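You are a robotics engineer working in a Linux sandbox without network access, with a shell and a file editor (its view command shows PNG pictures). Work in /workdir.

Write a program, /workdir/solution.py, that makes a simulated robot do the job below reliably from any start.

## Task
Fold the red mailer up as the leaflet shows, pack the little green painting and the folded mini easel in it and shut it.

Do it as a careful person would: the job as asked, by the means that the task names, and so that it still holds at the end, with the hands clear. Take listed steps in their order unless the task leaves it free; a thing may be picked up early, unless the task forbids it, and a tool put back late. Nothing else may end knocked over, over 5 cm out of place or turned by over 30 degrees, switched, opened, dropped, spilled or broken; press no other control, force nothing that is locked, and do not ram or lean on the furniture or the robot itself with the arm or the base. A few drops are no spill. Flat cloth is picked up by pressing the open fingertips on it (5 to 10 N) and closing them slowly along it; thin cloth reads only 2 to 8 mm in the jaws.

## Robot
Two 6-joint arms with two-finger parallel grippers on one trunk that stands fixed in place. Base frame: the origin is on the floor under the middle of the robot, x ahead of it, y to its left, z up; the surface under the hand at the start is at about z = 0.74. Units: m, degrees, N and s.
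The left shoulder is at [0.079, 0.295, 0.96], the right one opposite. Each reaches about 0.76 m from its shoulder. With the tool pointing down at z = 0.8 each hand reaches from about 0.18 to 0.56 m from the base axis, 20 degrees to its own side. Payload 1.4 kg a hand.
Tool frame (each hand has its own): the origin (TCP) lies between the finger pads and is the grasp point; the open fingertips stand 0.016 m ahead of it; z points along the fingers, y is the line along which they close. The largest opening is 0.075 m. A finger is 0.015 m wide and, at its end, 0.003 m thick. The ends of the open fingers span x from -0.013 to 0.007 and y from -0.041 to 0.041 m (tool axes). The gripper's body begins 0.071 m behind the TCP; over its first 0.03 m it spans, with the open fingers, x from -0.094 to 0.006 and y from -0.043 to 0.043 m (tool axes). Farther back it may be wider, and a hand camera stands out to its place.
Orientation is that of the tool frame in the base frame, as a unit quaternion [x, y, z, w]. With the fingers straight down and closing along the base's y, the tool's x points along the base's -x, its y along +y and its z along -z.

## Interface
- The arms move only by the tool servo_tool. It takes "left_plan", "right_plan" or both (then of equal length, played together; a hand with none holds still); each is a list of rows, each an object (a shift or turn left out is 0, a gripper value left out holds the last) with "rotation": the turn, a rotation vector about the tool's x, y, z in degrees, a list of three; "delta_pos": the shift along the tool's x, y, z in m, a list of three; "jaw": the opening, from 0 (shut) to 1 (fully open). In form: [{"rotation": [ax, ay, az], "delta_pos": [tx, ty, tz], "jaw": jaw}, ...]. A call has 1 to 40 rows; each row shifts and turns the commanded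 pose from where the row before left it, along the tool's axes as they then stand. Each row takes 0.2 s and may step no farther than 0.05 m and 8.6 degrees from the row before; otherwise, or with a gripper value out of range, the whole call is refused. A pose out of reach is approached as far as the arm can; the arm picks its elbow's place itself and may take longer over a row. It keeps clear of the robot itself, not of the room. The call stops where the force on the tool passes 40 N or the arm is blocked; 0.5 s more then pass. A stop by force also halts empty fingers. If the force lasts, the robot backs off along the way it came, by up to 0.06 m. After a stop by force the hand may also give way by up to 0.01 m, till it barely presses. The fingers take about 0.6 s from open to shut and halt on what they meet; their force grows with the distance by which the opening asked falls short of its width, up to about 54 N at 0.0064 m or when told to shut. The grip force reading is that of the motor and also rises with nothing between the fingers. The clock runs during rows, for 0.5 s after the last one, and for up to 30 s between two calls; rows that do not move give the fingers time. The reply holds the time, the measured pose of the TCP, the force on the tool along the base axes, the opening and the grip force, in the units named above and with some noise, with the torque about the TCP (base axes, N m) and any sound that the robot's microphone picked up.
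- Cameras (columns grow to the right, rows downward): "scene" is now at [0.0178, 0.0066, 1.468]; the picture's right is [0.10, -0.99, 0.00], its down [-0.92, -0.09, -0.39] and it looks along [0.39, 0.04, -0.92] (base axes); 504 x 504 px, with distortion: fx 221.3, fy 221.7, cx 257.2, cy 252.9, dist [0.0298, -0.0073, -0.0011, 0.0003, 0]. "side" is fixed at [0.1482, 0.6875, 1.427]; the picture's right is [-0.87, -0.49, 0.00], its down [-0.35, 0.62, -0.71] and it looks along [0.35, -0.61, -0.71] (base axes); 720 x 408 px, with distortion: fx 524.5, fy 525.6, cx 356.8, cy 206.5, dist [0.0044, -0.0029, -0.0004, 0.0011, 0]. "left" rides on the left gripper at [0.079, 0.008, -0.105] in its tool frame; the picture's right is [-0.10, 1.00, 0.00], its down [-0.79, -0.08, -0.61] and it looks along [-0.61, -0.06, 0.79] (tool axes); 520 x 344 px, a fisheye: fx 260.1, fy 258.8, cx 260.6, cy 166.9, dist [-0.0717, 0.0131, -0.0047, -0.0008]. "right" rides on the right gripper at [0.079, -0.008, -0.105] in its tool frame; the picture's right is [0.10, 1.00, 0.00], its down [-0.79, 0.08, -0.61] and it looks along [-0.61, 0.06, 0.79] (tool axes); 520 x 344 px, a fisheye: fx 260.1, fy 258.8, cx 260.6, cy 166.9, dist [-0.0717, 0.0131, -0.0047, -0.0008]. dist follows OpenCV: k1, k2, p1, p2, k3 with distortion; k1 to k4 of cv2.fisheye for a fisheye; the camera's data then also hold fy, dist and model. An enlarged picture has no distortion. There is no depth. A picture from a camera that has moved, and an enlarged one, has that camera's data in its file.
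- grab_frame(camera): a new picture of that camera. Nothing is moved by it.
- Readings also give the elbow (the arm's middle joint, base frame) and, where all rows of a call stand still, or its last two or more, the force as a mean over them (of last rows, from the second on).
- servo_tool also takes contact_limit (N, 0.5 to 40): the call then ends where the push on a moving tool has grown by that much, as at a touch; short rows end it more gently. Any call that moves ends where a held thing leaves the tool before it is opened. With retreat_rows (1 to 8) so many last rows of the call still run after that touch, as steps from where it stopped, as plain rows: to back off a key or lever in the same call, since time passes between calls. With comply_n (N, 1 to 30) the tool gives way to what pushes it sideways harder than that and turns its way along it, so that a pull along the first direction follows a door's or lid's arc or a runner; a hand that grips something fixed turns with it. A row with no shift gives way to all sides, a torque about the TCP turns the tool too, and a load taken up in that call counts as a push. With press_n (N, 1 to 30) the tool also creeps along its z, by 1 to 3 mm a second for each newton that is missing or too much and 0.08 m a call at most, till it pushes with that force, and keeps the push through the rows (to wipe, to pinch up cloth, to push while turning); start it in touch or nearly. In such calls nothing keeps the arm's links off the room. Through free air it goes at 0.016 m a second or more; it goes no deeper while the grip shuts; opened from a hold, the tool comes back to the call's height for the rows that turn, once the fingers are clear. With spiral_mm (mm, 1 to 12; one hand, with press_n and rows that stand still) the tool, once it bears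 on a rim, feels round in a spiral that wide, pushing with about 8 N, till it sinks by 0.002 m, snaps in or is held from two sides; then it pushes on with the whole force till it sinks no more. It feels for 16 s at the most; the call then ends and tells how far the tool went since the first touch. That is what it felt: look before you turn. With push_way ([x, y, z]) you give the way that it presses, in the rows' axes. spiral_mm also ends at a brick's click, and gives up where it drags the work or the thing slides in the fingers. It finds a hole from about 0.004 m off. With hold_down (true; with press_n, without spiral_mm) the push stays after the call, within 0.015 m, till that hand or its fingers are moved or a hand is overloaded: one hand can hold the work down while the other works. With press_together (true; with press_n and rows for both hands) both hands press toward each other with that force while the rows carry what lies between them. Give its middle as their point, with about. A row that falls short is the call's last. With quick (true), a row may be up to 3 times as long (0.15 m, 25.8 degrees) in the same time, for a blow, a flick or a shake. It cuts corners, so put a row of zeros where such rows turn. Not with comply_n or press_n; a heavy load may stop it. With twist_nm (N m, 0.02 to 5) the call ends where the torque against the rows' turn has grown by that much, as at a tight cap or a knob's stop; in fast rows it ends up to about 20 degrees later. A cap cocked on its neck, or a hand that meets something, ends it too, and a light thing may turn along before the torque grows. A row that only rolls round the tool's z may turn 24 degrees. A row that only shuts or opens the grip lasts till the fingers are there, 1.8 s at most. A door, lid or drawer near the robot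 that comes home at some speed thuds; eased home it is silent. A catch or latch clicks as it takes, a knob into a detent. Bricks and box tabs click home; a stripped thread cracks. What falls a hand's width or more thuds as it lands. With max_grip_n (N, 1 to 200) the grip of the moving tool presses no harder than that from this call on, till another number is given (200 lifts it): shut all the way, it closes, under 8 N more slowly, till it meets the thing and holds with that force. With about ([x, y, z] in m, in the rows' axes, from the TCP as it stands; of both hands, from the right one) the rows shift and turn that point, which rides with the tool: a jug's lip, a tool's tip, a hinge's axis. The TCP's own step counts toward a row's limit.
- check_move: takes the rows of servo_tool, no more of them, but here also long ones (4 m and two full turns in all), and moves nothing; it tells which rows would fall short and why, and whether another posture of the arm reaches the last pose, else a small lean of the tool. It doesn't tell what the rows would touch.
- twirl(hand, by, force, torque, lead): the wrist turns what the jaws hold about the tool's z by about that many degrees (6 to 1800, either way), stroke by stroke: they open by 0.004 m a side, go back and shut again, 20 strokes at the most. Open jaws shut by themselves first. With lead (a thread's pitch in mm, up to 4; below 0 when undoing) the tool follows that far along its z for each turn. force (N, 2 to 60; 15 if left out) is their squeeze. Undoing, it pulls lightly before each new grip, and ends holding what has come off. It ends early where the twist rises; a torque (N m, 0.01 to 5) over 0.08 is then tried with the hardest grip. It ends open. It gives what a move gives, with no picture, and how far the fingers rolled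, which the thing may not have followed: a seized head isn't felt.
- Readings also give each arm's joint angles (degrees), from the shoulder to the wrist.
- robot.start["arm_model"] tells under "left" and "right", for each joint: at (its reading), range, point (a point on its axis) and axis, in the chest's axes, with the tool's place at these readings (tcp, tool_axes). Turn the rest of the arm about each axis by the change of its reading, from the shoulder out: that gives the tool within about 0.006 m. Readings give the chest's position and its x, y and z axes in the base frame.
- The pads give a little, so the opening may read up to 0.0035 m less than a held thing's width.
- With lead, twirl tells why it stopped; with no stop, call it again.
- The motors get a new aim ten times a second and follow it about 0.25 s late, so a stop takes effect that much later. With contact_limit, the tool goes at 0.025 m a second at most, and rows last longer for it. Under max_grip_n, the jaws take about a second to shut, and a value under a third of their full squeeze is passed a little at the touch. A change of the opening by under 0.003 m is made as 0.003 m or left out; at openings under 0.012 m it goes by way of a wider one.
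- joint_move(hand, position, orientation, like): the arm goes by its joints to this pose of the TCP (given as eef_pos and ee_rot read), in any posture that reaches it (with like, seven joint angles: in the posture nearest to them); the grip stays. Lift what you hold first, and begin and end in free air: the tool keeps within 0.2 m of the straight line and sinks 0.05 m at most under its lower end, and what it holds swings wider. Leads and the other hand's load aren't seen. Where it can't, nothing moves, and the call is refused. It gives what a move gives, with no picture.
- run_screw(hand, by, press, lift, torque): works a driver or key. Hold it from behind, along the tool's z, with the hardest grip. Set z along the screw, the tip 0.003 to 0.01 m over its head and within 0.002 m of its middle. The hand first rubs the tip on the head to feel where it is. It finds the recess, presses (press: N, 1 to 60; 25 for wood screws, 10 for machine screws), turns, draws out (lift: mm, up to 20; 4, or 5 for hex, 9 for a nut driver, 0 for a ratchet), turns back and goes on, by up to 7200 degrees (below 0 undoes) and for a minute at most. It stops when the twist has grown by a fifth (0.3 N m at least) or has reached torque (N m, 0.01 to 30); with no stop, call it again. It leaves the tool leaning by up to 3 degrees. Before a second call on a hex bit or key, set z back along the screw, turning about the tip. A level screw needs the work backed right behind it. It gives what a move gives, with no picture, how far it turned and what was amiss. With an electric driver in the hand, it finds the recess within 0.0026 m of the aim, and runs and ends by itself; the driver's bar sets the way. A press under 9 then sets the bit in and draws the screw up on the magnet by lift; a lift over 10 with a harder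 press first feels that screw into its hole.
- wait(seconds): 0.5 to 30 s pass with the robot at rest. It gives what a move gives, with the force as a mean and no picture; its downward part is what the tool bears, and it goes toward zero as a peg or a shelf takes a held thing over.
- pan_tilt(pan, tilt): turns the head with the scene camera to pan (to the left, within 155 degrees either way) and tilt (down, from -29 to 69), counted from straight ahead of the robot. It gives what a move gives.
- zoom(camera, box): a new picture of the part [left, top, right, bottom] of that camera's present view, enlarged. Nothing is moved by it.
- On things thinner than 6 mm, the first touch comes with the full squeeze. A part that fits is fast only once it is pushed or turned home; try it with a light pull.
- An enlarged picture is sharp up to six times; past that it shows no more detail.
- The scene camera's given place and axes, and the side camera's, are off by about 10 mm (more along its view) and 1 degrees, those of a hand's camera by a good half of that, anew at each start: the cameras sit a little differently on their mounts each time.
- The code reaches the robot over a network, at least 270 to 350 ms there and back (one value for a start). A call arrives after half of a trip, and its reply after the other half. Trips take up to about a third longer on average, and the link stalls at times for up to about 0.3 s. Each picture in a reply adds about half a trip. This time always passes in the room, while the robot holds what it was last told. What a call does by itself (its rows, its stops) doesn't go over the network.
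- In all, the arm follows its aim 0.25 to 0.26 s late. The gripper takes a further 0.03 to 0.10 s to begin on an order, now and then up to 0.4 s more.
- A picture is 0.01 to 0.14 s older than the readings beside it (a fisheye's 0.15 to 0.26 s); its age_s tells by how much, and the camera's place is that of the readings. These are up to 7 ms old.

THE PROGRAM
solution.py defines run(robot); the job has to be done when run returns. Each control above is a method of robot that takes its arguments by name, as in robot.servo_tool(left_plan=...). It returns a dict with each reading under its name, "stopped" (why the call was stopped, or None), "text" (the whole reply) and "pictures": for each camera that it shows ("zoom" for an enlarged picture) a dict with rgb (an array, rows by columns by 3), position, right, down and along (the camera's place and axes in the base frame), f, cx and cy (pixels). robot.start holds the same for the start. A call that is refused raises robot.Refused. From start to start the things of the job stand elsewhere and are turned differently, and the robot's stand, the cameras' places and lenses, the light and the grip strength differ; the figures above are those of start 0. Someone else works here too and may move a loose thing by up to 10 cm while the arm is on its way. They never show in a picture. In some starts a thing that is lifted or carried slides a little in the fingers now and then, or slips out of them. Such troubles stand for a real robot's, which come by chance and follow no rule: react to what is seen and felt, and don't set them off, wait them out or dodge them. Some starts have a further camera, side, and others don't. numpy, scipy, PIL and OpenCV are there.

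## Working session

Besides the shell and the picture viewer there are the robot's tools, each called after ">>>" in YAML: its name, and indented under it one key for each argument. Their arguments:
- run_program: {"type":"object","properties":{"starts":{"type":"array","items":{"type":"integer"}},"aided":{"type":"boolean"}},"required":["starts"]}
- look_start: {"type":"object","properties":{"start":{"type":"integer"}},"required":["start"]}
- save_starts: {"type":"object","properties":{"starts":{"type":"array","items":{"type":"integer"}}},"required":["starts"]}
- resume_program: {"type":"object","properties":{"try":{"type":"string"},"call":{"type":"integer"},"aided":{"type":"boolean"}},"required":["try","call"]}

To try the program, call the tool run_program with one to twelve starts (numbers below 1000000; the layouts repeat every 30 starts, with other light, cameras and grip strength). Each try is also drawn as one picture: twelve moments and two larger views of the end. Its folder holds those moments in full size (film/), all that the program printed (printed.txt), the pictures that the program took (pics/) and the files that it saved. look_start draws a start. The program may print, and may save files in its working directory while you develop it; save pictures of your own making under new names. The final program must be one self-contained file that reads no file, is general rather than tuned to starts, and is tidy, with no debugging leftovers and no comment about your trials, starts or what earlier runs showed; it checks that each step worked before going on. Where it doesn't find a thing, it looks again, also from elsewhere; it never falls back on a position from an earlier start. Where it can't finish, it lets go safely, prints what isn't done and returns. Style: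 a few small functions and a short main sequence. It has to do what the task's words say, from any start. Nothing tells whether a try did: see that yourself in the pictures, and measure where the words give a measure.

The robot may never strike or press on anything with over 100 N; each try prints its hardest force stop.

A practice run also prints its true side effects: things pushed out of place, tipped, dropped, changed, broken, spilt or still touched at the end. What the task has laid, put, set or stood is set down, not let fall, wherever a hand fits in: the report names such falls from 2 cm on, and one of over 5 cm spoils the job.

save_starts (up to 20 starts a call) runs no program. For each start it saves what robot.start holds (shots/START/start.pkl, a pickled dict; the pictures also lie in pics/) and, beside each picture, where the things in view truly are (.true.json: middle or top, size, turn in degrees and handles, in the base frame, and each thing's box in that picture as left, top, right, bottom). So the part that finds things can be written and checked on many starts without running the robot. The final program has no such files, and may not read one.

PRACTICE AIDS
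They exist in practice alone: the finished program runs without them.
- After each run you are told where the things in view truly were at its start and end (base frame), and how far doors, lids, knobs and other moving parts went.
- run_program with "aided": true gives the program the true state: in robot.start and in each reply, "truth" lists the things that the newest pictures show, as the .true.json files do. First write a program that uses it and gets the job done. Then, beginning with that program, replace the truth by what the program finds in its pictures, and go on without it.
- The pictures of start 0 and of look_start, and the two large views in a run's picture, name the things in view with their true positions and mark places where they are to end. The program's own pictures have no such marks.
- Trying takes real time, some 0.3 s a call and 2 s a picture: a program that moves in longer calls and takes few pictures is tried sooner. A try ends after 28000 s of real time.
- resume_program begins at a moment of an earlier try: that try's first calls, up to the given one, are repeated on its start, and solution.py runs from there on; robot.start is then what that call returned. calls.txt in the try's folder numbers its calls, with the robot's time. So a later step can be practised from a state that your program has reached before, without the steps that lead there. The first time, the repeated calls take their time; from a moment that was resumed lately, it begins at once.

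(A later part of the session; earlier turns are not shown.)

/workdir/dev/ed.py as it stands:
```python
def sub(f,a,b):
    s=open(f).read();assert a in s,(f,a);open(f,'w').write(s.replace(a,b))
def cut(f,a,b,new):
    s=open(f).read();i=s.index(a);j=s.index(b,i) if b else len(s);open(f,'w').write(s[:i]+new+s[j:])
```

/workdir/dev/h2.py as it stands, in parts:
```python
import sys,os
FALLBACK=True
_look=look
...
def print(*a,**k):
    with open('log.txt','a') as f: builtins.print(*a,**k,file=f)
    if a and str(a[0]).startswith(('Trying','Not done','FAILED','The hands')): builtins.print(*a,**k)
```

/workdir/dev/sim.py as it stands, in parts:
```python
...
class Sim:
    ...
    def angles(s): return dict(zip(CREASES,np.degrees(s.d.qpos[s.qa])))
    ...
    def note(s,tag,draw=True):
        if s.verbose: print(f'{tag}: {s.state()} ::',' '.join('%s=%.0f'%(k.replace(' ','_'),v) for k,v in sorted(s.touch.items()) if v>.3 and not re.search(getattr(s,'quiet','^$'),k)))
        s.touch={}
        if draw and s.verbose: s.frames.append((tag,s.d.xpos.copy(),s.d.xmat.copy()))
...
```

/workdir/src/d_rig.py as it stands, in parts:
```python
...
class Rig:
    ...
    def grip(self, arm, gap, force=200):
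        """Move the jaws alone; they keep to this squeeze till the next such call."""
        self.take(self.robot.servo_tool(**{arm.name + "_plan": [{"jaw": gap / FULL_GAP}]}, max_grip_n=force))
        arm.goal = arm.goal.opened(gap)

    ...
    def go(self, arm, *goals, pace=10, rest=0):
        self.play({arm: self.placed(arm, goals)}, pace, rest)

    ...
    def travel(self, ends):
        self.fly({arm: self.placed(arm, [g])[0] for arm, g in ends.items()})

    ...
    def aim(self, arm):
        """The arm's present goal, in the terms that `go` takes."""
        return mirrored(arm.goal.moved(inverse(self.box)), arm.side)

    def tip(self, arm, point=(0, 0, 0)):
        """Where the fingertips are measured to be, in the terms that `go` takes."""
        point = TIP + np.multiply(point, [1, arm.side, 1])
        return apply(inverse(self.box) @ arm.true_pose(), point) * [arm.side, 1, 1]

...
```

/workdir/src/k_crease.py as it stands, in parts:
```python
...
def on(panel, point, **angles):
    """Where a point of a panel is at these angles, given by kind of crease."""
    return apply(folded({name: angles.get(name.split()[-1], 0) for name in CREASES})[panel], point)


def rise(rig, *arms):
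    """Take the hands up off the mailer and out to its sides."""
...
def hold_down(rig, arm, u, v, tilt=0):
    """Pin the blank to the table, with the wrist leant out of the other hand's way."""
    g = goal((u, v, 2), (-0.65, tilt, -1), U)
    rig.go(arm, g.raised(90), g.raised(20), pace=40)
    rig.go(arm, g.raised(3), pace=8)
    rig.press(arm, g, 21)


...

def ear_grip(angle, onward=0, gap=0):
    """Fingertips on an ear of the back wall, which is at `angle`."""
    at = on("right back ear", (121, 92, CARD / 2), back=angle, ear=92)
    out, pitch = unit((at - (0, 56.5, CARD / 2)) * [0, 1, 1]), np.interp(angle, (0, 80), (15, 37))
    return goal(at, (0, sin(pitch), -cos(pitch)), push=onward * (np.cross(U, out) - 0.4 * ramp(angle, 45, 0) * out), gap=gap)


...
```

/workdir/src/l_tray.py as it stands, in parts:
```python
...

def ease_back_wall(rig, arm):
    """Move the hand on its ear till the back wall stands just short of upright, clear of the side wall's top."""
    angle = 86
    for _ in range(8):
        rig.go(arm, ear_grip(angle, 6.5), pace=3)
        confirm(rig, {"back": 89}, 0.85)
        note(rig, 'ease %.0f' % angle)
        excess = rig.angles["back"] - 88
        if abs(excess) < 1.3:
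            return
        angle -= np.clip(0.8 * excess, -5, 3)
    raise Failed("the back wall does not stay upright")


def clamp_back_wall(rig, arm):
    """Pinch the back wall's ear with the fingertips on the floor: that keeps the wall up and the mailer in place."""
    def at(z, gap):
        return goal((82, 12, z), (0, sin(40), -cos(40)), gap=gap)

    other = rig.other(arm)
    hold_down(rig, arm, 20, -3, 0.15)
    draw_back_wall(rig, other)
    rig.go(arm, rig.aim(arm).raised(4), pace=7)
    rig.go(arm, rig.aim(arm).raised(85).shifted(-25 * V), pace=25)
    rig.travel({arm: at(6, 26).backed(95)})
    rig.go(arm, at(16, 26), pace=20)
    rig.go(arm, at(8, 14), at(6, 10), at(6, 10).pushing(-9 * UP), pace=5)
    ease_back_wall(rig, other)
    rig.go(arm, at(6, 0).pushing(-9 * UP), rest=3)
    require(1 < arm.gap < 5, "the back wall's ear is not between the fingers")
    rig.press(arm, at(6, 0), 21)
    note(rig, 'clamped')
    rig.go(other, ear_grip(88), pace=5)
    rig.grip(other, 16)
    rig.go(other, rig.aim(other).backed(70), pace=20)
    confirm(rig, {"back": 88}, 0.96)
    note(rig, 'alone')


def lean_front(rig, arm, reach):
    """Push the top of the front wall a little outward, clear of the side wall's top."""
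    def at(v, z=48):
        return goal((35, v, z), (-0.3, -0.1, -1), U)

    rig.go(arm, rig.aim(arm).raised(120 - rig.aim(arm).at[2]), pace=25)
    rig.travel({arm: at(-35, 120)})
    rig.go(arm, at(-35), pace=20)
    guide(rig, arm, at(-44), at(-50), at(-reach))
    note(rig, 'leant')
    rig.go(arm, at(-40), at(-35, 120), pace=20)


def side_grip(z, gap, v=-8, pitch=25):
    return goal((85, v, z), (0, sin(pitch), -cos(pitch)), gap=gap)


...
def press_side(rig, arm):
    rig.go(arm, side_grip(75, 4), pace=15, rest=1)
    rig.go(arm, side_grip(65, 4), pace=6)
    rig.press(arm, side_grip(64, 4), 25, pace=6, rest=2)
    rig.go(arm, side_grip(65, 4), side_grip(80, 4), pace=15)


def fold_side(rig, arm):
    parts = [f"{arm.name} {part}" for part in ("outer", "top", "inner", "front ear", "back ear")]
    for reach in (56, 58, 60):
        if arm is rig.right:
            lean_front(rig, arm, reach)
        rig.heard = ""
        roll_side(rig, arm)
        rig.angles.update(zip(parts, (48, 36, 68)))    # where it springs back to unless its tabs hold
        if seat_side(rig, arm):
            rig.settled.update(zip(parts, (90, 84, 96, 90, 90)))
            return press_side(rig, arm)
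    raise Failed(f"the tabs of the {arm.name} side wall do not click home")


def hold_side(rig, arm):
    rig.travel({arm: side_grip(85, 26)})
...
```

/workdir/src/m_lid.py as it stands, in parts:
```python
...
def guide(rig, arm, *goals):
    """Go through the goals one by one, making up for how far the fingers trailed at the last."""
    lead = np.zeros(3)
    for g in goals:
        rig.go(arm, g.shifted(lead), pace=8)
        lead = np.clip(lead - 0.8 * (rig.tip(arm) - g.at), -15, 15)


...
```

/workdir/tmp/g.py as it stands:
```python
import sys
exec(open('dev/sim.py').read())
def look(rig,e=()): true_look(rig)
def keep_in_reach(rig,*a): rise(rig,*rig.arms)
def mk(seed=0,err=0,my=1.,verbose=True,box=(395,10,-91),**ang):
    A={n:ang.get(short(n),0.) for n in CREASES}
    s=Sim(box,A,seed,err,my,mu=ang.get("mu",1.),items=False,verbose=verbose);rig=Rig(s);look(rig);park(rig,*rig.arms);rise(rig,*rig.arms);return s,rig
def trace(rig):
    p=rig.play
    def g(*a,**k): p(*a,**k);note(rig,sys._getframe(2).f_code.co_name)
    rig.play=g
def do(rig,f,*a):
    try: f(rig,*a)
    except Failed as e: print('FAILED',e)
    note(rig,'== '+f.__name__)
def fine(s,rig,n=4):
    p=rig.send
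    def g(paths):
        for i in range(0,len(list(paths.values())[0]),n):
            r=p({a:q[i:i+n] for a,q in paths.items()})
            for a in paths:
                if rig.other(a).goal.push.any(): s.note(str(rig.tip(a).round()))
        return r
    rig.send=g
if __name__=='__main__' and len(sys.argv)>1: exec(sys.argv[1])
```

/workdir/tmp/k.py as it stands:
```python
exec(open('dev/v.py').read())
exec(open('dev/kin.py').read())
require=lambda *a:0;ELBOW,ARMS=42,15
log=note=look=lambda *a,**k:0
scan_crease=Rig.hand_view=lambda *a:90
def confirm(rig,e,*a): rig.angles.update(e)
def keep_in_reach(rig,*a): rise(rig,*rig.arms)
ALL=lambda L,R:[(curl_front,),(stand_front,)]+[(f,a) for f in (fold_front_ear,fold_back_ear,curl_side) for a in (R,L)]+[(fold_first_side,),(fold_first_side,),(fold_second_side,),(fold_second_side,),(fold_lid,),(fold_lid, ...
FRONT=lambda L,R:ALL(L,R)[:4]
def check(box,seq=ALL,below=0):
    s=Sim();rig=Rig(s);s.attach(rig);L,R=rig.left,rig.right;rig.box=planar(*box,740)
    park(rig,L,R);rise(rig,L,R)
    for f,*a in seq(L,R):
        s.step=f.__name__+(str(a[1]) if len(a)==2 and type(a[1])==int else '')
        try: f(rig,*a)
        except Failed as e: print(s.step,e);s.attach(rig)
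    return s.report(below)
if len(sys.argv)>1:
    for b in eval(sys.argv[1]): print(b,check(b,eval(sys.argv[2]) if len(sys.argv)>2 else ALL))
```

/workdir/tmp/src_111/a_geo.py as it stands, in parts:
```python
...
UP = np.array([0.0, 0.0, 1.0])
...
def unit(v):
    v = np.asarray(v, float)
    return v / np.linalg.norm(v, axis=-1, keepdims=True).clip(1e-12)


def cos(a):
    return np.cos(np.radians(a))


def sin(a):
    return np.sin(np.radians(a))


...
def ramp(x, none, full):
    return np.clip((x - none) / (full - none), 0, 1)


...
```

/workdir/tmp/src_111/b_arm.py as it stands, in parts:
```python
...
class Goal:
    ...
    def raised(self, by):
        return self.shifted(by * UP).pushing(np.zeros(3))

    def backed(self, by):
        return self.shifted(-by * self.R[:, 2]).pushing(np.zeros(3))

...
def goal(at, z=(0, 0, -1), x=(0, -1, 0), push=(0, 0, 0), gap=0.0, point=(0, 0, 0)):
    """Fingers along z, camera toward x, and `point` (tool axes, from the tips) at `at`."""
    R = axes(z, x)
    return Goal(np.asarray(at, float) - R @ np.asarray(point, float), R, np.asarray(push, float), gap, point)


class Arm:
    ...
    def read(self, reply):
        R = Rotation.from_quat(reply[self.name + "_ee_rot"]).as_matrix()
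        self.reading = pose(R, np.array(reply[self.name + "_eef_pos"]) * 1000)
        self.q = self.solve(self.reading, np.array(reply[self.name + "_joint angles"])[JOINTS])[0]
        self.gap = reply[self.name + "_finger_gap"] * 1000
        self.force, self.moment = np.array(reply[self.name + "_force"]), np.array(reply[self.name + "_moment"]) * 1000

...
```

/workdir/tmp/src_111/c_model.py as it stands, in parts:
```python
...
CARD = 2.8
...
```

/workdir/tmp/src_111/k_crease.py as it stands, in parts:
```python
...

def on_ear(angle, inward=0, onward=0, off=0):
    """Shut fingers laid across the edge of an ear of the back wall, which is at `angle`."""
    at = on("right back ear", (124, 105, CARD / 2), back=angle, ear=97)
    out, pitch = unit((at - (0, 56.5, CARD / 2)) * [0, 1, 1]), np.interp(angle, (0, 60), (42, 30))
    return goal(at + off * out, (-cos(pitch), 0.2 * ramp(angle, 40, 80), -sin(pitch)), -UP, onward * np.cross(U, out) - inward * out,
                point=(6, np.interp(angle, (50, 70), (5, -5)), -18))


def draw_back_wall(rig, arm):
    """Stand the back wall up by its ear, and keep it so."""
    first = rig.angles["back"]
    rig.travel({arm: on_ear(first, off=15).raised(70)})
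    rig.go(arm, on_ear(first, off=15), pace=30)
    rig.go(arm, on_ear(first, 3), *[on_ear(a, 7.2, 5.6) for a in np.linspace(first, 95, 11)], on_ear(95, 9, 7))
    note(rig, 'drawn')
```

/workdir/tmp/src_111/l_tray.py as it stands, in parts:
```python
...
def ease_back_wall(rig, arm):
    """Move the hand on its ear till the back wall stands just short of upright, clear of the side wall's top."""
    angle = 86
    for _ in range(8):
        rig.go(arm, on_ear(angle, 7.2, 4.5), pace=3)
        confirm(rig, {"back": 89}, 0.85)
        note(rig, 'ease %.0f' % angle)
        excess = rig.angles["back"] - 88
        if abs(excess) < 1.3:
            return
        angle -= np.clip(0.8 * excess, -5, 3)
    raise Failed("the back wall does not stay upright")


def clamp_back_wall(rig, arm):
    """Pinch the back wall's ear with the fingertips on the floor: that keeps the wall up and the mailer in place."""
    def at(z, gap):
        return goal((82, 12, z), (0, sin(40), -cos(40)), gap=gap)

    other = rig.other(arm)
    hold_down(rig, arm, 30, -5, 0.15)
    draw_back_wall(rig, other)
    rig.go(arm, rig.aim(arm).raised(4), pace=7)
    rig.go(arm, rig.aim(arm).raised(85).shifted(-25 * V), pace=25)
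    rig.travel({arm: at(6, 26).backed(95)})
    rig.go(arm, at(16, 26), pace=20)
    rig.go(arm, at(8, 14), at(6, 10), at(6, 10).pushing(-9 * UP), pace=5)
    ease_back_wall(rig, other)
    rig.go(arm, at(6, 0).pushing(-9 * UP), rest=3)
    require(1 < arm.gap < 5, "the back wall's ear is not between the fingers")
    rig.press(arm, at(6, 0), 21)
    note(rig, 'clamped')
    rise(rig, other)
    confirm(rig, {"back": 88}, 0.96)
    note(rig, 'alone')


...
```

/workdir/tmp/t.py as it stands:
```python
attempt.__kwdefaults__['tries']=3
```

```bash
cd /workdir && sed -n 1,15p dev/sim.py | cut -c1-260; sed -n 28,40p dev/sim.py | cut -c1-330; cp src/k_crease.py tmp/k_pinch.py; cp src/l_tray.py tmp/l_pinch.py; cat > tmp/e.py <<'EOF'
exec(open('dev/ed.py').read())
f='src/k_crease.py'
cut(f,'def ear_grip(','','''def on_ear(angle, inward=0, onward=0, off=0):
    """Shut fingers laid level across the edge of an ear of the back wall, which is at `angle`."""
    spot, across = ((124, 105), 6) if angle < 60 else ((112, 112), -8)
    at = on("right back ear", (*spot, CARD / 2), back=angle, ear=95)
    out = unit((at - (0, 56.5, CARD / 2)) * [0, 1, 1])
    return goal(at + off * out, (-cos(20), 0.1, -sin(20)), push=onward * np.cross(U, out) - inward * out, point=(across, -6, -20))


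def draw_back_wall(rig, arm):
    """Stand the back wall up by its ear, and keep it so."""
    first = rig.angles["back"]
    rig.travel({arm: on_ear(first, off=15).raised(70)})
    rig.go(arm, on_ear(first, off=15), pace=30)
    rig.go(arm, on_ear(first, 3), *[on_ear(a, 7.2, 5.6) for a in np.linspace(first, 95, 11)], on_ear(95, 9, 7))
    note(rig, 'drawn')
''')
f='src/l_tray.py'
sub(f,'''        rig.go(arm, ear_grip(angle, 6.5), pace=3)''','''        rig.go(arm, on_ear(angle, 7.2, 4.5), pace=3)''')
sub(f,'''    hold_down(rig, arm, 20, -3, 0.15)''','''    hold_down(rig, arm, 30, -5, 0.15)''')
sub(f,'''    rig.go(other, ear_grip(88), pace=5)
    rig.grip(other, 16)
    rig.go(other, rig.aim(other).backed(70), pace=20)
''','''    rise(rig, other)
''')
EOF
python3 tmp/e.py; python3 tmp/g.py "s,rig=mk(0,my=1.,mu=.8,box=(395,-30,-91),front=92,rbe=90,lbe=90,rfe=96,lfe=96,ri=15,li=15); s.m.geom_friction[0,0]=.8; fine(s,rig,3); do(rig,clamp_back_wall,rig.left); do(rig,lean_front,rig.right,56); do(rig,push_ears,rig.right)" 2>&1 | sed 's/ri=15 lfe=96 lbe=90 li=15//' | cut -c1-170 | tail -n +7
```

```text
"""Own rough physics model with the robot's interface."""
import re, mujoco, pickle, numpy as np, cv2, copy, collections
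from scipy.spatial import ConvexHull
import glob
for f in sorted(glob.glob('/workdir/src/*.py'))+['/workdir/dev/harness.py']: exec(compile(open(f).read(),f,'exec'))
np.set_printoptions(precision=1,suppress=True,linewidth=200)
def S(a): return ' '.join('%.6g'%x for x in np.ravel(a))
LIMIT={'front':172,'back':172,'lid':120,'flap':175,'ear':172,'wing':175,'outer':95,'top':100,'inner':125}
LEN={'front':170,'back':170,'lid':155,'flap':145,'ear':54,'wing':101,'outer':113,'top':107,'inner':107}
def finger_parts():
    sec=lambda z,t,x0:[(x,y,z) for x in (x0,6) for y in (0,t)]
    L=[(16,.8,-4.5),(15,1.8,-6),(-14,6.5,-35),(-33,14,-54),(-46,21,-76),(-52,22,-94),(-68,22,-94)]
    return [np.array(sum((sec(*L[i]) for i in ii),[]),float) for ii in ((0,1,2),(2,3),(3,4),(4,5,6))]
class Sim:
    class Refused(Exception): pass
            H=h[0].upper();off=rng.normal(size=3)*err*[1,1,.5]
            X+=f'<body pos="{S(off/1000)}" gravcomp="1">'
            for i in range(6):
                k=np.degrees(STIFFNESS[i])/1000
                X+=f'<body gravcomp="1"><inertial pos="{S(a.points[i]/1000)}" mass=".2" diaginertia="1e-3 1e-3 1e-3"/><joint name="{h}{i}" pos="{S(a.points[i]/1000)}" axis="{S(a.axes[i])}" damping="{k*.06}" armature="{k*.0005}" frictionloss="{k*np.radians(FRICTION_LAG[i]+.04)*rng.uniform(1-.2*err,1+.2*err)}"/>'
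                act+=f'<position joint="{h}{i}" kp="{k*(1-.1*(err>0))*(soft if i>2 else 1)}"/>'
                if i in (1,2,3,4): X+=mesh(f'{H}.link{i}',cyl(a.points[i],a.points[i+1],32),c,(200,200,200) if i<3 else (80,80,80))
            T=a.tool;q=Rotation.from_matrix(T[:3,:3]).as_quat()[[3,0,1,2]]
            X+=f'<body name="{h}" gravcomp="1" pos="{S(T[:3,3]/1000)}" quat="{S(q)}">'
            g=(90,90,90);y=8*-a.side
            X+=mesh(H+'.plate',cub((-94,-40,-90),(6,40,-68)),c,g)+mesh(H+'.motor',cyl((-44,0,-90),(-44,0,-195),29),c,g)+mesh(H+'.stalk',cub((-20,-7,-128),(80,7,-114)),c,g)+mesh(H+'.cam',cub((72,y-14,-132),(104,y+14,-100)),c,g)
            for k,n in ((1,'a'),(-1,'b')):
                X+=f'<body gravcomp="1"><joint name="{h}{n}" type="slide" axis="0 {k} 0" range="0 .0375" damping="400" armature="5"/>'+''.join(mesh(f'{H}.{n}{i}',V*[1,k,1],c,(60,70,110) if k>0 else (70,70,70)) for i,V in enumerate(finger_parts()))+'</body>'
[ 62. 125.  49.]: box 395 -30 -0 y-91 t0 front=92 rfe=96 rbe=90  :: L.a0|base=7 L.b0|base=18
[ 61. 111.  41.]: box 395 -30 -0 y-91 t0 front=92 back=2 rfe=96 rbe=91  :: L.a0|base=8 L.b0|base=19 R.b0|right_back_ear=4
[ 61. 103.  48.]: box 395 -30 -0 y-91 t0 front=92 back=12 rfe=96 rbe=91  :: L.a0|base=13 L.b0|base=23 R.b0|right_back_ear=8
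[61. 90. 56.]: box 395 -30 -0 y-91 t0 front=92 back=25 rfe=96 rbe=91  :: L.a0|base=13 L.b0|base=24 R.b0|right_back_ear=8
[62. 77. 60.]: box 395 -30 -0 y-91 t0 front=92 back=38 rfe=96 rbe=90  :: L.a0|base=13 L.b0|base=24 R.b0|right_back_ear=8 R.b2|right_wing=3
[63. 69. 61.]: box 395 -30 -0 y-91 t0 front=92 back=45 rfe=96 rbe=88  :: L.a0|base=12 L.b0|base=23 R.b0|right_back_ear=10 R.b2|right_wing=3
[62. 52. 62.]: box 395 -30 -0 y-91 t0 front=92 back=53 rfe=96 rbe=88  :: L.a0|base=13 L.b0|base=24 R.a2|right_wing=8 R.a3|right_wing=6 R.b0|right_back_ear=16 R.b2|right_w
[64. 44. 61.]: box 395 -30 -0 y-91 t0 front=92 back=59 rfe=96 rbe=86  :: L.a0|base=13 L.b0|base=24 R.a3|right_wing=14 R.b0|right_back_ear=11
[64. 38. 59.]: box 396 -30 -0 y-91 t0 front=92 back=63 rfe=96 rbe=86  :: L.a0|base=13 L.b0|base=24 R.a3|right_wing=12 R.b0|right_back_ear=13
[64. 38. 59.]: box 396 -30 -0 y-91 t0 front=92 back=63 rfe=96 rbe=86  :: L.a0|base=11 L.b0|base=22 R.a3|right_wing=11 R.b0|right_back_ear=14
drawn: box 396 -30 -0 y-91 t0 front=92 back=63 rfe=96 rbe=86  :: 
[30. -4.  6.]: box 396 -31 -0 y-91 t0 front=92 back=63 rfe=96 rbe=86  :: L.a0|base=9 L.b0|base=20 R.a3|right_wing=11 R.b0|right_back_ear=15
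[30. -5.  6.]: box 395 -31 -0 y-91 t0 front=92 back=63 rfe=96 rbe=86  :: L.b0|base=4 R.a3|right_wing=11 R.b0|right_back_ear=14
[ 30. -23.  70.]: box 395 -31 -0 y-91 t0 front=92 back=63 rfe=96 rbe=86  :: R.a3|right_wing=12 R.b0|right_back_ear=14
[ 30. -30.  91.]: box 395 -31 -0 y-91 t0 front=92 back=63 rfe=96 rbe=86  :: R.a3|right_wing=12 R.b0|right_back_ear=14
[ 36. -32.  89.]: box 395 -31 -0 y-91 t0 front=92 back=63 rfe=96 rbe=86  :: R.a3|right_wing=12 R.b0|right_back_ear=14
[ 44. -35.  88.]: box 395 -31 -0 y-91 t0 front=92 back=63 rfe=96 rbe=86  :: R.a3|right_wing=12 R.b0|right_back_ear=14
[ 50. -37.  86.]: box 395 -31 -0 y-91 t0 front=92 back=63 rfe=96 rbe=86  :: R.a3|right_wing=12 R.b0|right_back_ear=14
[ 56. -39.  85.]: box 395 -31 -0 y-91 t0 front=92 back=63 rfe=96 rbe=86  :: R.a3|right_wing=12 R.b0|right_back_ear=14
[ 63. -42.  83.]: box 395 -31 -0 y-91 t0 front=92 back=63 rfe=96 rbe=86  :: R.a3|right_wing=12 R.b0|right_back_ear=14
[ 69. -44.  82.]: box 395 -31 -0 y-91 t0 front=92 back=63 rfe=96 rbe=86  :: R.a3|right_wing=12 R.b0|right_back_ear=14
[ 76. -47.  80.]: box 395 -31 -0 y-91 t0 front=92 back=63 rfe=96 rbe=86  :: R.a3|right_wing=12 R.b0|right_back_ear=14
[ 82. -49.  79.]: box 395 -31 -0 y-91 t0 front=92 back=63 rfe=96 rbe=86  :: R.a3|right_wing=12 R.b0|right_back_ear=14
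[ 82. -13.  41.]: box 395 -31 -0 y-91 t0 front=92 back=63 rfe=96 rbe=86  :: R.a3|right_wing=12 R.b0|right_back_ear=14
[82. 12. 16.]: box 395 -31 -0 y-91 t0 front=92 back=63 rfe=96 rbe=86  :: R.a3|right_wing=12 R.b0|right_back_ear=14
[81. 13.  7.]: box 395 -31 -0 y-91 t0 front=92 back=63 rfe=96 rbe=86  :: R.a3|right_wing=12 R.b0|right_back_ear=14
[81. 12.  7.]: box 396 -30 -0 y-91 t0 front=92 back=63 rfe=96 rbe=86  :: L.a0|base=13 R.a3|right_wing=12 R.b0|right_back_ear=14
[64. 39. 59.]: box 396 -30 -0 y-91 t0 front=92 back=61 rfe=96 rbe=85  :: L.a0|base=13 R.a3|right_wing=11 R.b0|right_back_ear=14
[64. 40. 60.]: box 396 -31 -0 y-91 t0 front=92 back=61 rfe=96 rbe=85  :: L.a0|base=18 L.b0|base=13 R.a3|right_wing=10 R.b0|right_back_ear=11
FAILED the mailer's back panel is not folded
== clamp_back_wall: box 396 -31 -0 y-91 t0 front=92 back=61 rfe=96 rbe=85  :: 
[62. 28. 98.]: box 395 -30 -0 y-91 t0 front=92 back=29 rfe=96 rbe=90  :: L.a0|base=22 L.b0|base=26 R.a3|right_wing=7 R.b0|right_back_ear=8
[ 61.  29. 117.]: box 395 -31 -0 y-91 t0 front=92 back=29 rfe=96 rbe=90  :: L.a0|base=3 L.b0|base=25
[ 56.  17. 120.]: box 395 -31 -0 y-91 t0 front=92 back=29 rfe=96 rbe=90  :: L.a0|base=3 L.b0|base=25
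[ 53.   9. 120.]: box 395 -31 -0 y-91 t0 front=92 back=29 rfe=96 rbe=90  :: L.a0|base=3 L.b0|base=26
[ 50.   1. 120.]: box 395 -31 -0 y-91 t0 front=92 back=29 rfe=96 rbe=90  :: L.a0|base=4 L.b0|base=28
[ 47.  -7. 120.]: box 395 -31 -0 y-91 t0 front=92 back=29 rfe=96 rbe=90  :: L.a0|base=4 L.b0|base=31
[ 44. -14. 120.]: box 395 -31 -0 y-91 t0 front=92 back=29 rfe=96 rbe=90  :: L.a0|base=2 L.b0|base=32
[ 40. -22. 120.]: box 396 -31 -0 y-91 t0 front=92 back=29 rfe=96 rbe=90  :: L.a0|base=4 L.b0|base=33
[ 37. -30. 120.]: box 396 -31 -0 y-91 t0 front=92 back=29 rfe=96 rbe=90  :: L.b0|base=34
[ 35. -35. 120.]: box 396 -31 -0 y-91 t0 front=92 back=29 rfe=96 rbe=90  :: L.b0|base=35
[ 27. -35.  87.]: box 395 -31 -0 y-91 t0 front=92 back=29 rfe=96 rbe=90  :: !arms=2 L.a0|left_outer=53 L.b0|base=53 L.link4|R.a3=53
[ 18. -35.  82.]: box 395 -29 0 y-91 t0 front=92 back=29 rfe=96 rbe=90 ri=15 lfe=95 lbe=90 li=15 :: !arms=6 L.a0|left_outer=101 L.b0|base=67 L.link4|R.a3=100
[ 19. -35.  83.]: box 393 -27 -0 y-92 t0 front=92 back=29 rfe=96 rbe=90  :: !arms=8 L.a0|left_outer=90 L.b0|base=60 L.link4|R.a3=96
[  9. -32.  78.]: box 393 -27 -0 y-92 t0 front=92 back=29 rfe=96 rbe=90 ri=15 lfe=95 lbe=90 li=15 :: !arms=6 L.a0|left_outer=72 L.b0|base=70 L.b1|left_front_ear=1 L.link4
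[ 10. -32.  78.]: box 393 -26 -0 y-92 t0 front=92 back=29 rfe=96 rbe=90 ri=15 lfe=93 lbe=90 li=15 :: !arms=1 L.a0|left_outer=60 L.b0|base=116 L.link4|R.a3=113
leant: box 393 -26 -0 y-92 t0 front=92 back=29 rfe=96 rbe=90 ri=15 lfe=93 lbe=90 li=15 :: 
[ 24. -36.  85.]: box 393 -26 -0 y-92 t0 front=92 back=29 rfe=96 rbe=90 ri=15 lfe=93 lbe=90 li=15 :: !arms=8 L.a0|left_outer=47 L.b0|base=103 L.link4|R.a3=83
[ 34. -35. 120.]: box 393 -26 -0 y-92 t0 front=92 back=29 rfe=96 rbe=90 ri=15 lfe=93 lbe=90 li=15 :: L.b0|base=51 L.link4|R.a3=20
== lean_front: box 393 -26 -0 y-92 t0 front=92 back=29 rfe=96 rbe=90 ri=15 lfe=93 lbe=90 li=15 :: 
[ 68. -22. 110.]: box 393 -26 -0 y-92 t0 front=92 back=29 rfe=96 rbe=90 ri=15 lfe=93 lbe=90 li=15 :: L.b0|base=54
[100.  -9. 100.]: box 393 -26 -0 y-92 t0 front=92 back=29 rfe=96 rbe=90 ri=15 lfe=93 lbe=90 li=15 :: L.b0|base=54
[122.  -0.  94.]: box 393 -27 -0 y-92 t0 front=92 back=29 rfe=96 rbe=90 ri=15 lfe=93 lbe=90 li=15 :: L.b0|base=52
[122.   0.  24.]: box 393 -27 -0 y-92 t0 front=92 back=29 rfe=96 rbe=90 ri=15 lfe=93 lbe=90 li=15 :: L.b0|base=54
[87.  0. 26.]: box 393 -27 -0 y-92 t0 front=92 back=29 rfe=96 rbe=90 ri=15 lfe=93 lbe=90 li=15 :: L.b0|base=54
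[54.  1. 27.]: box 393 -27 -0 y-92 t0 front=91 back=27 rfe=140 rbe=100 ri=15 lfe=93 lbe=90 li=15 :: L.b0|base=54 R.a0|right_front_ear=2 R.b0|right_back_ear=1
[53.  2. 27.]: box 394 -27 -0 y-92 t0 front=90 back=26 rfe=139 rbe=97 ri=15 lfe=93 lbe=90 li=15 :: L.b0|base=54 R.a0|right_front_ear=2 R.b0|right_back_ear=3 R.b1|right_ba
[110.   0.  24.]: box 394 -27 -0 y-92 t0 front=92 back=29 rfe=96 rbe=88 ri=15 lfe=93 lbe=90 li=15 :: L.b0|base=52 R.a0|right_front_ear=1 R.b0|right_back_ear=1 R.b1|right_
[125.  -0.  80.]: box 394 -27 -0 y-92 t0 front=92 back=29 rfe=96 rbe=88 ri=15 lfe=93 lbe=90 li=15 :: L.b0|base=54
[130.  -0.  99.]: box 394 -27 -0 y-92 t0 front=92 back=29 rfe=96 rbe=88 ri=15 lfe=93 lbe=90 li=15 :: L.b0|base=44
== push_ears: box 394 -27 -0 y-92 t0 front=92 back=29 rfe=96 rbe=88 ri=15 lfe=93 lbe=90 li=15 :: 
```

```bash
cd /workdir && cat > tmp/e.py <<'EOF'
exec(open('dev/ed.py').read())
sub('src/k_crease.py','(-cos(20), 0.1, -sin(20))','(-cos(20), 0.3, -sin(20))')
sub('src/k_crease.py','(across, -6, -20)','(across, -4, -17)')
f='src/l_tray.py'
cut(f,'def lean_front','def side_grip','''def lean_front(rig, arm, reach):
    """Push the top of the front wall a little outward, clear of the side wall's top."""
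    def at(v, z=59):
        return goal((45, v, z), (0, sin(12), -cos(12)), point=(6, 0, -11))

    rig.go(arm, rig.aim(arm).raised(max(0, 120 - rig.aim(arm).at[2])), pace=25)
    rig.travel({arm: at(-42, 125)})
    rig.go(arm, at(-42), pace=20)
    guide(rig, arm, at(-49), at(-55), at(-reach))
    note(rig, 'leant')
    rig.go(arm, at(-45), at(-42, 125), pace=20)


''')
sub(f,'(56, 58, 60)','(61, 63, 65)')
EOF
python3 tmp/e.py; python3 tmp/g.py "s,rig=mk(0,my=1.,mu=.7,box=(395,-30,-91),front=92,rbe=90,lbe=90,rfe=96,lfe=96,ri=15,li=15); s.m.geom_friction[0,0]=.8; do(rig,clamp_back_wall,rig.left); do(rig,lean_front,rig.right,61); do(rig,push_ears,rig.right)" 2>&1 | sed 's/ri=15 lfe=96 lbe=90 li=15//' | cut -c1-200; python3 tmp/k.py "[(370,-30,-91),(424,-45,-91),(400,-10,-97),(400,-55,-85)]" "lambda L,R:[(fold_first_side,),(fold_first_side,)]"
```

```text
drawn: box 395 -30 -0 y-91 t0 front=92 back=80 rfe=96 rbe=94  :: L.a0|base=14 L.b0|base=24 R.b0|right_back_ear=16
FAILED the mailer's back panel is not folded
== clamp_back_wall: box 396 -30 -0 y-91 t0 front=92 back=74 rfe=96 rbe=94  :: L.a0|base=12 L.b0|base=24 R.b0|right_back_ear=15
leant: box 396 -31 -0 y-91 t0 front=85 back=42 rfe=96 rbe=90  :: !arms=4 L.a0|base=8 L.b0|base=31 R.b0|front=1 R.b0|right_back_ear=7
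== lean_front: box 396 -31 -0 y-91 t0 front=92 back=42 rfe=96 rbe=90  :: L.a0|base=3 L.b0|base=32 R.b0|front=1
== push_ears: box 396 -33 -0 y-91 t0 front=92 back=41 rfe=96 rbe=80  :: L.a0|left_outer=1 L.b0|base=37 R.a0|right_front_ear=2 R.b0|right_back_ear=5
fold_first_side the tabs of the right side wall do not click home
fold_first_side the tabs of the right side wall do not click home
(370, -30, -91) fold_first_side.lstand=-5(-99,-21,-19) fold_first_side.arms=-4(44,-55,50)
fold_first_side the tabs of the right side wall do not click home
fold_first_side the tabs of the right side wall do not click home
(424, -45, -91) 
fold_first_side the tabs of the right side wall do not click home
fold_first_side the tabs of the right side wall do not click home
(400, -10, -97) fold_first_side.arms=-2(43,-55,50)
fold_first_side the tabs of the right side wall do not click home
fold_first_side the tabs of the right side wall do not click home
(400, -55, -85) fold_first_side.arms=-2(44,-55,50)
```

```bash
cd /workdir && sed -i 's/goal((45, v, z), (0, sin(12), -cos(12)), point=(6, 0, -11))/goal((50, v, z), (-0.15, 0.15, -1), point=(6, 0, -11))/' src/l_tray.py && cat > tmp/x.py <<'EOF'
exec(open('tmp/g.py').read())
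new=on_ear
def old(angle, inward=0, onward=0, off=0):
    at = on("right back ear", (124, 105, CARD / 2), back=angle, ear=97)
    out, pitch = unit((at - (0, 56.5, CARD / 2)) * [0, 1, 1]), np.interp(angle, (0, 60), (42, 30))
    return goal(at + off * out, (-cos(pitch), 0.2 * ramp(angle, 40, 80), -sin(pitch)), -UP, onward * np.cross(U, out) - inward * out,
                point=(6, np.interp(angle, (50, 70), (5, -5)), -18))
import os
k=int(os.environ['K']);on_ear=(old,new)[k%2];mu=(.7,1.)[k//2%2];my=(1.,.7)[k//4]
s,rig=mk(0,my=my,mu=mu,box=(395,-30,-91),front=92,rbe=90,lbe=90,rfe=96,lfe=96); s.m.geom_friction[0,0]=.8
hold_down(rig,rig.left,30,-5,.15);print(on_ear.__name__,mu,my,end=' ');draw_back_wall(rig,rig.right);print('   ',(rig.tip(rig.right)-rig.aim(rig.right).at).round())
EOF
nproc; for k in 0 1 2 3 4 5 6 7; do (K=$k python3 tmp/x.py > tmp/o$k 2>&1 &) ; done; sleep 45; cat tmp/o? | cut -c1-170
```

```text
2
old 0.7 1.0 drawn: box 395 -30 -0 y-91 t0 front=92 back=90 rfe=96 rbe=84 lfe=96 lbe=90 :: L.a0|base=14 L.b0|base=24 R.a0|right_back_ear=9 R.b0|right_back_ear=9
    [ 3. -4. -5.]
on_ear 0.7 1.0 drawn: box 395 -30 -0 y-91 t0 front=92 back=79 rfe=96 rbe=94 lfe=96 lbe=90 :: L.a0|base=14 L.b0|base=24 R.b0|right_back_ear=16
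    [-1.  4.  6.]
old 1.0 1.0 drawn: box 395 -30 -0 y-91 t0 front=92 back=92 rfe=96 rbe=90 lfe=96 lbe=90 :: L.a0|base=13 L.b0|base=24 R.a0|right_back_ear=9 R.b0|right_back_ear=14
    [1. 5. 2.]
on_ear 1.0 1.0 drawn: box 395 -30 -0 y-91 t0 front=92 back=91 rfe=96 rbe=94 lfe=96 lbe=90 :: L.a0|base=14 L.b0|base=25 R.a1|right_wing=11 R.a2|right_wing=6 R.b0|right_bac
    [1. 3. 2.]
old 0.7 0.7 drawn: box 395 -30 -0 y-91 t0 front=92 back=92 rfe=96 rbe=82 lfe=96 lbe=90 :: L.a0|base=15 L.b0|base=25 R.a0|right_back_ear=9 R.b0|right_back_ear=10
    [ 4. -6. -8.]
on_ear 0.7 0.7 drawn: box 395 -30 -0 y-91 t0 front=92 back=92 rfe=96 rbe=94 lfe=96 lbe=90 :: L.a0|base=15 L.b0|base=26 R.a1|right_wing=7 R.a2|right_wing=6 R.b0|right_back
    [0. 2. 2.]
old 1.0 0.7 drawn: box 395 -30 -0 y-91 t0 front=92 back=92 rfe=96 rbe=88 lfe=96 lbe=90 :: L.a0|base=15 L.b0|base=25 R.a0|right_back_ear=9 R.b0|right_back_ear=14 R.plate|r
    [ 2.  3. -0.]
on_ear 1.0 0.7 drawn: box 395 -30 -0 y-91 t0 front=92 back=92 rfe=96 rbe=95 lfe=96 lbe=90 :: L.a0|base=15 L.b0|base=26 R.a1|right_wing=11 R.a2|right_wing=10 R.b0|right_ba
    [1. 3. 2.]
```

```bash
cd /workdir && cat > tmp/x.py <<'EOF'
exec(open('tmp/g.py').read())
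import os
def on_ear(angle, inward=0, onward=0, off=0):
    spot, across = ((124, 105), 6) if angle < 60 else ((112, 112), AC)
    at = on("right back ear", (*spot, CARD / 2), back=angle, ear=95)
    out = unit((at - (0, 56.5, CARD / 2)) * [0, 1, 1])
    return goal(at + off * out, (-cos(20), 0.25+YAW*ramp(angle,20,70), -sin(20)), (0,-1,ROLL*ramp(angle,20,70)), push=onward * np.cross(U, out) - inward * out, point=(across, -4, -17))
for YAW,ROLL,AC in eval(os.environ['K']):
  for mu,my in ((.65,.7),(.65,1.)):
    s,rig=mk(0,my=my,mu=mu,box=(395,-30,-91),front=92,rbe=90,lbe=90,rfe=96,lfe=96); s.m.geom_friction[0,0]=.8
    hold_down(rig,rig.left,30,-5,.15);print(YAW,ROLL,AC,mu,my,end=' ');draw_back_wall(rig,rig.right);print('   ',(rig.tip(rig.right)-rig.aim(rig.right).at).round())
EOF
K="[(.2,.3,-8),(.2,.3,-2)]" python3 tmp/x.py > tmp/o0 2>&1 & K="[(.2,.15,-8),(.1,.4,-5)]" python3 tmp/x.py > tmp/o1 2>&1; wait; cat tmp/o[01] | sed 's/drawn: box 395 -30 -0 y-91 t0 front=92//; s/lfe=96 lbe=90//; s/L[^ ]*base=[0-9]*//g'| cut -c1-170
```

```text
0.2 0.3 -8 0.65 0.7  back=92 rfe=96 rbe=98  ::   R.b0|right_back_ear=15
    [-0.  2.  4.]
0.2 0.3 -8 0.65 1.0  back=89 rfe=96 rbe=100  ::   R.b0|right_back_ear=16
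    [-0.  4.  5.]
0.2 0.3 -2 0.65 0.7  back=86 rfe=96 rbe=95  ::   R.b0|right_back_ear=16
    [-1.  2.  7.]
0.2 0.3 -2 0.65 1.0  back=80 rfe=96 rbe=93  ::   R.b0|right_back_ear=17
    [-0.  7.  8.]
0.2 0.15 -8 0.65 0.7  back=92 rfe=96 rbe=97  ::   R.b0|right_back_ear=15
    [-0.  2.  3.]
0.2 0.15 -8 0.65 1.0  back=80 rfe=96 rbe=98  ::   R.b0|right_back_ear=16
    [-1.  4.  7.]
0.1 0.4 -5 0.65 0.7  back=91 rfe=96 rbe=98  ::   R.b0|right_back_ear=16
    [-1. -0.  7.]
0.1 0.4 -5 0.65 1.0  back=85 rfe=96 rbe=97  ::   R.b0|right_back_ear=17
    [-0.  6.  8.]
```

```bash
cd /workdir && cat > tmp/e.py <<'EOF'
exec(open('dev/ed.py').read())
cut('src/k_crease.py','def on_ear(','def draw_back','''def on_ear(angle, inward=0, onward=0, off=0):
    """Shut fingers laid level across the edge of an ear of the back wall, which is at `angle`."""
    spot, across = ((124, 105), 6) if angle < 60 else ((112, 112), -9)
    at = on("right back ear", (*spot, CARD / 2), back=angle, ear=95)
    out, late = unit((at - (0, 56.5, CARD / 2)) * [0, 1, 1]), ramp(angle, 20, 70)
    return goal(at + off * out, (-cos(20), 0.25 + 0.17 * late, -sin(20)), (0, -1, 0.3 * late),
                onward * np.cross(U, out) - inward * out, point=(across, -4, -17))


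''')
sub('src/l_tray.py','    angle = 86\n','    angle = 89\n')
EOF
python3 tmp/e.py; for k in "1,1,my=.7" "2,1,my=.9"; do python3 tmp/g.py "s,rig=mk($k,mu=.68,box=(395,-30,-91),front=92,rbe=90,lbe=90,rfe=96,lfe=96,ri=15,li=15); s.m.geom_friction[0,0]=.8; do(rig,clamp_back_wall,rig.left); do(rig,lean_front,rig.right,61)" > "tmp/o${k:0:1}" 2>&1 & done; wait; cat tmp/o[12] | sed 's/ri=15 lfe=96 lbe=90 li=15//; s/L[^ ]*base=[0-9]*//g' | cut -c1-200; python3 tmp/k.py "[(375,-30,-91),(424,-45,-91),(400,-10,-97),(400,-55,-85)]" "lambda L,R:[(fold_first_side,)]" | grep -v tabs
```

```text
drawn: box 395 -30 -0 y-91 t0 front=92 back=92 rfe=96 rbe=99  ::   R.b0|right_back_ear=13
ease 89: box 396 -31 -0 y-91 t0 front=92 back=89 rfe=96 rbe=101  ::  L.a0|left_outer=6  R.b0|right_back_ear=13
clamped: box 395 -31 0 y-91 t0 front=92 back=89 rfe=96 rbe=101 ri=15 lfe=93 lbe=94 li=15 ::  L.a0|left_back_ear=27 L.a2|left_front_ear=7 L.a3|left_front_ear=44  L.b0|left_back_ear=20 L.b0|left_front_e
alone: box 395 -32 -0 y-91 t0 front=92 back=89 rfe=96 rbe=90 ri=15 lfe=90 lbe=90 li=15 ::  L.a0|left_back_ear=33 L.a0|left_front_ear=13 L.a1|left_back_ear=12 L.a1|left_front_ear=14 L.a2|left_front_ear
== clamp_back_wall: box 395 -32 -0 y-91 t0 front=92 back=89 rfe=96 rbe=90 ri=15 lfe=90 lbe=90 li=15 :: 
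leant: box 395 -33 -0 y-91 t0 front=92 back=89 rfe=96 rbe=90 ri=15 lfe=90 lbe=90 li=15 ::  L.a0|left_back_ear=14 L.a0|left_front_ear=10 L.a1|left_back_ear=11 L.a1|left_front_ear=13 L.a2|left_front_ear
== lean_front: box 395 -33 -0 y-91 t0 front=92 back=89 rfe=96 rbe=90 ri=15 lfe=90 lbe=90 li=15 ::  L.a0|left_back_ear=13 L.a0|left_front_ear=9 L.a1|left_back_ear=10 L.a1|left_front_ear=13 L.a2|left_fr
drawn: box 395 -30 -0 y-91 t0 front=92 back=92 rfe=96 rbe=100  ::   R.b0|right_back_ear=14
ease 89: box 395 -31 -0 y-91 t0 front=92 back=87 rfe=96 rbe=101 ri=15 lfe=96 lbe=91 li=15 ::   R.b0|right_back_ear=13
clamped: box 395 -31 0 y-91 t1 front=92 back=87 rfe=96 rbe=100 ri=15 lfe=96 lbe=97 li=15 ::  L.a0|left_back_ear=28 L.a3|left_front_ear=59  L.b0|left_back_ear=22 L.b0|left_front_ear=22 L.b1|left_front_
alone: box 396 -32 -0 y-90 t0 front=92 back=87 rfe=96 rbe=90 ri=15 lfe=90 lbe=90 li=15 ::  L.a0|left_back_ear=37 L.a0|left_front_ear=11 L.a1|left_back_ear=24 L.a1|left_front_ear=13 L.a2|left_front_ear
== clamp_back_wall: box 396 -32 -0 y-90 t0 front=92 back=87 rfe=96 rbe=90 ri=15 lfe=90 lbe=90 li=15 :: 
leant: box 396 -32 -0 y-90 t0 front=92 back=87 rfe=96 rbe=90 ri=15 lfe=90 lbe=90 li=15 ::  L.a0|left_back_ear=16 L.a0|left_front_ear=7 L.a1|left_back_ear=8 L.a1|left_front_ear=12 L.a2|left_front_ear=1
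== lean_front: box 396 -32 -0 y-90 t0 front=92 back=87 rfe=96 rbe=90 ri=15 lfe=90 lbe=90 li=15 ::  L.a0|left_back_ear=16 L.a0|left_front_ear=7 L.a1|left_back_ear=8 L.a1|left_front_ear=12 L.a2|left_fro
(375, -30, -91) 
(424, -45, -91) 
(400, -10, -97) 
(400, -55, -85) 
```

```bash
cd /workdir && cat > tmp/e.py <<'EOF'
exec(open('dev/ed.py').read())
f='src/l_tray.py'
s=open(f).read()
i=s.index('def lean_front');j=s.index('def side_grip')
lf=s[i:j];s=s[:i]+s[j:]
s=s.replace('def ease_back_wall',lf+'def ease_back_wall')
open(f,'w').write(s)
sub(f,'''    hold_down(rig, arm, 30, -5, 0.15)
''','''    hold_down(rig, arm, 33, -5, 0.15)
    lean_front(rig, other, 61)
''')
sub(f,'''    for reach in (61, 63, 65):
        if arm is rig.right:
            lean_front(rig, arm, reach)
''','''    for reach in (62, 64, 64):
''')
sub(f,'''            return press_side(rig, arm)
''','''            return press_side(rig, arm)
        rig.go(arm, side_grip(120, 24), pace=20)
        if arm is rig.right:
            lean_front(rig, arm, reach)
''')
sub(f,'''    rig.go(arm, rig.aim(arm).raised(max(0, 120 - rig.aim(arm).at[2])), pace=25)
''','')
EOF
python3 tmp/e.py; python3 tmp/g.py "s,rig=mk(1,1,my=.7,mu=.68,box=(395,-30,-91),front=92,rbe=90,lbe=90,rfe=96,lfe=96,ri=15,li=15); s.m.geom_friction[0,0]=.8; do(rig,clamp_back_wall,rig.left)" 2>&1 | sed 's/ri=15 lfe=96 lbe=90 li=15//; s/L[^ ]*base=[0-9]*//g' | cut -c1-200 | head -3 & python3 tmp/k.py "[(375,-30,-91),(424,-45,-91),(400,-10,-97),(400,-55,-85)]" "lambda L,R:[(fold_first_side,)]" | grep -v tabs; wait; ./mk2 dev/h2.py dev/it.py tmp/t.py; cat dev/it.py
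```

```text
(375, -30, -91) 
(424, -45, -91) 
(400, -10, -97) 
(400, -55, -85) 
leant: box 395 -30 -0 y-91 t0 front=85 rfe=96 rbe=90  ::   R.b0|front=0
drawn: box 395 -30 -0 y-91 t0 front=92 back=92 rfe=96 rbe=99  ::   R.b0|right_back_ear=13
ease 89: box 395 -30 -0 y-91 t0 front=92 back=89 rfe=96 rbe=101  ::  L.a0|left_outer=7  R.b0|right_back_ear=13
_cit=corners_in_tray
def corners_in_tray(rig,item,place):
    c=_cit(rig,item,place);T=truth_of(rig.robot.wait(seconds=.5));m=T.get('red mailer')
    for n,t in T.items():
        if m and item.name in n and 'centre' in t:
            B=planar(*np.array(m['centre'][:2])*1000,m['yaw'],740);p=apply(inverse(B),np.array(t['centre'])*1000)
            if np.abs(p).max()<120: print('     true',n,p,'yaw %.0f'%wrap(t['yaw']-m['yaw'],90),'tilt',t.get('tilt'))
    return c
```

```bash
cd /workdir && sed -i 's/^FALLBACK=True/FALLBACK=False/' dev/h2.py && ./mk2 dev/h2.py dev/it.py tmp/t.py && cp -r src tmp/src_112
```

```text
(no output)
```

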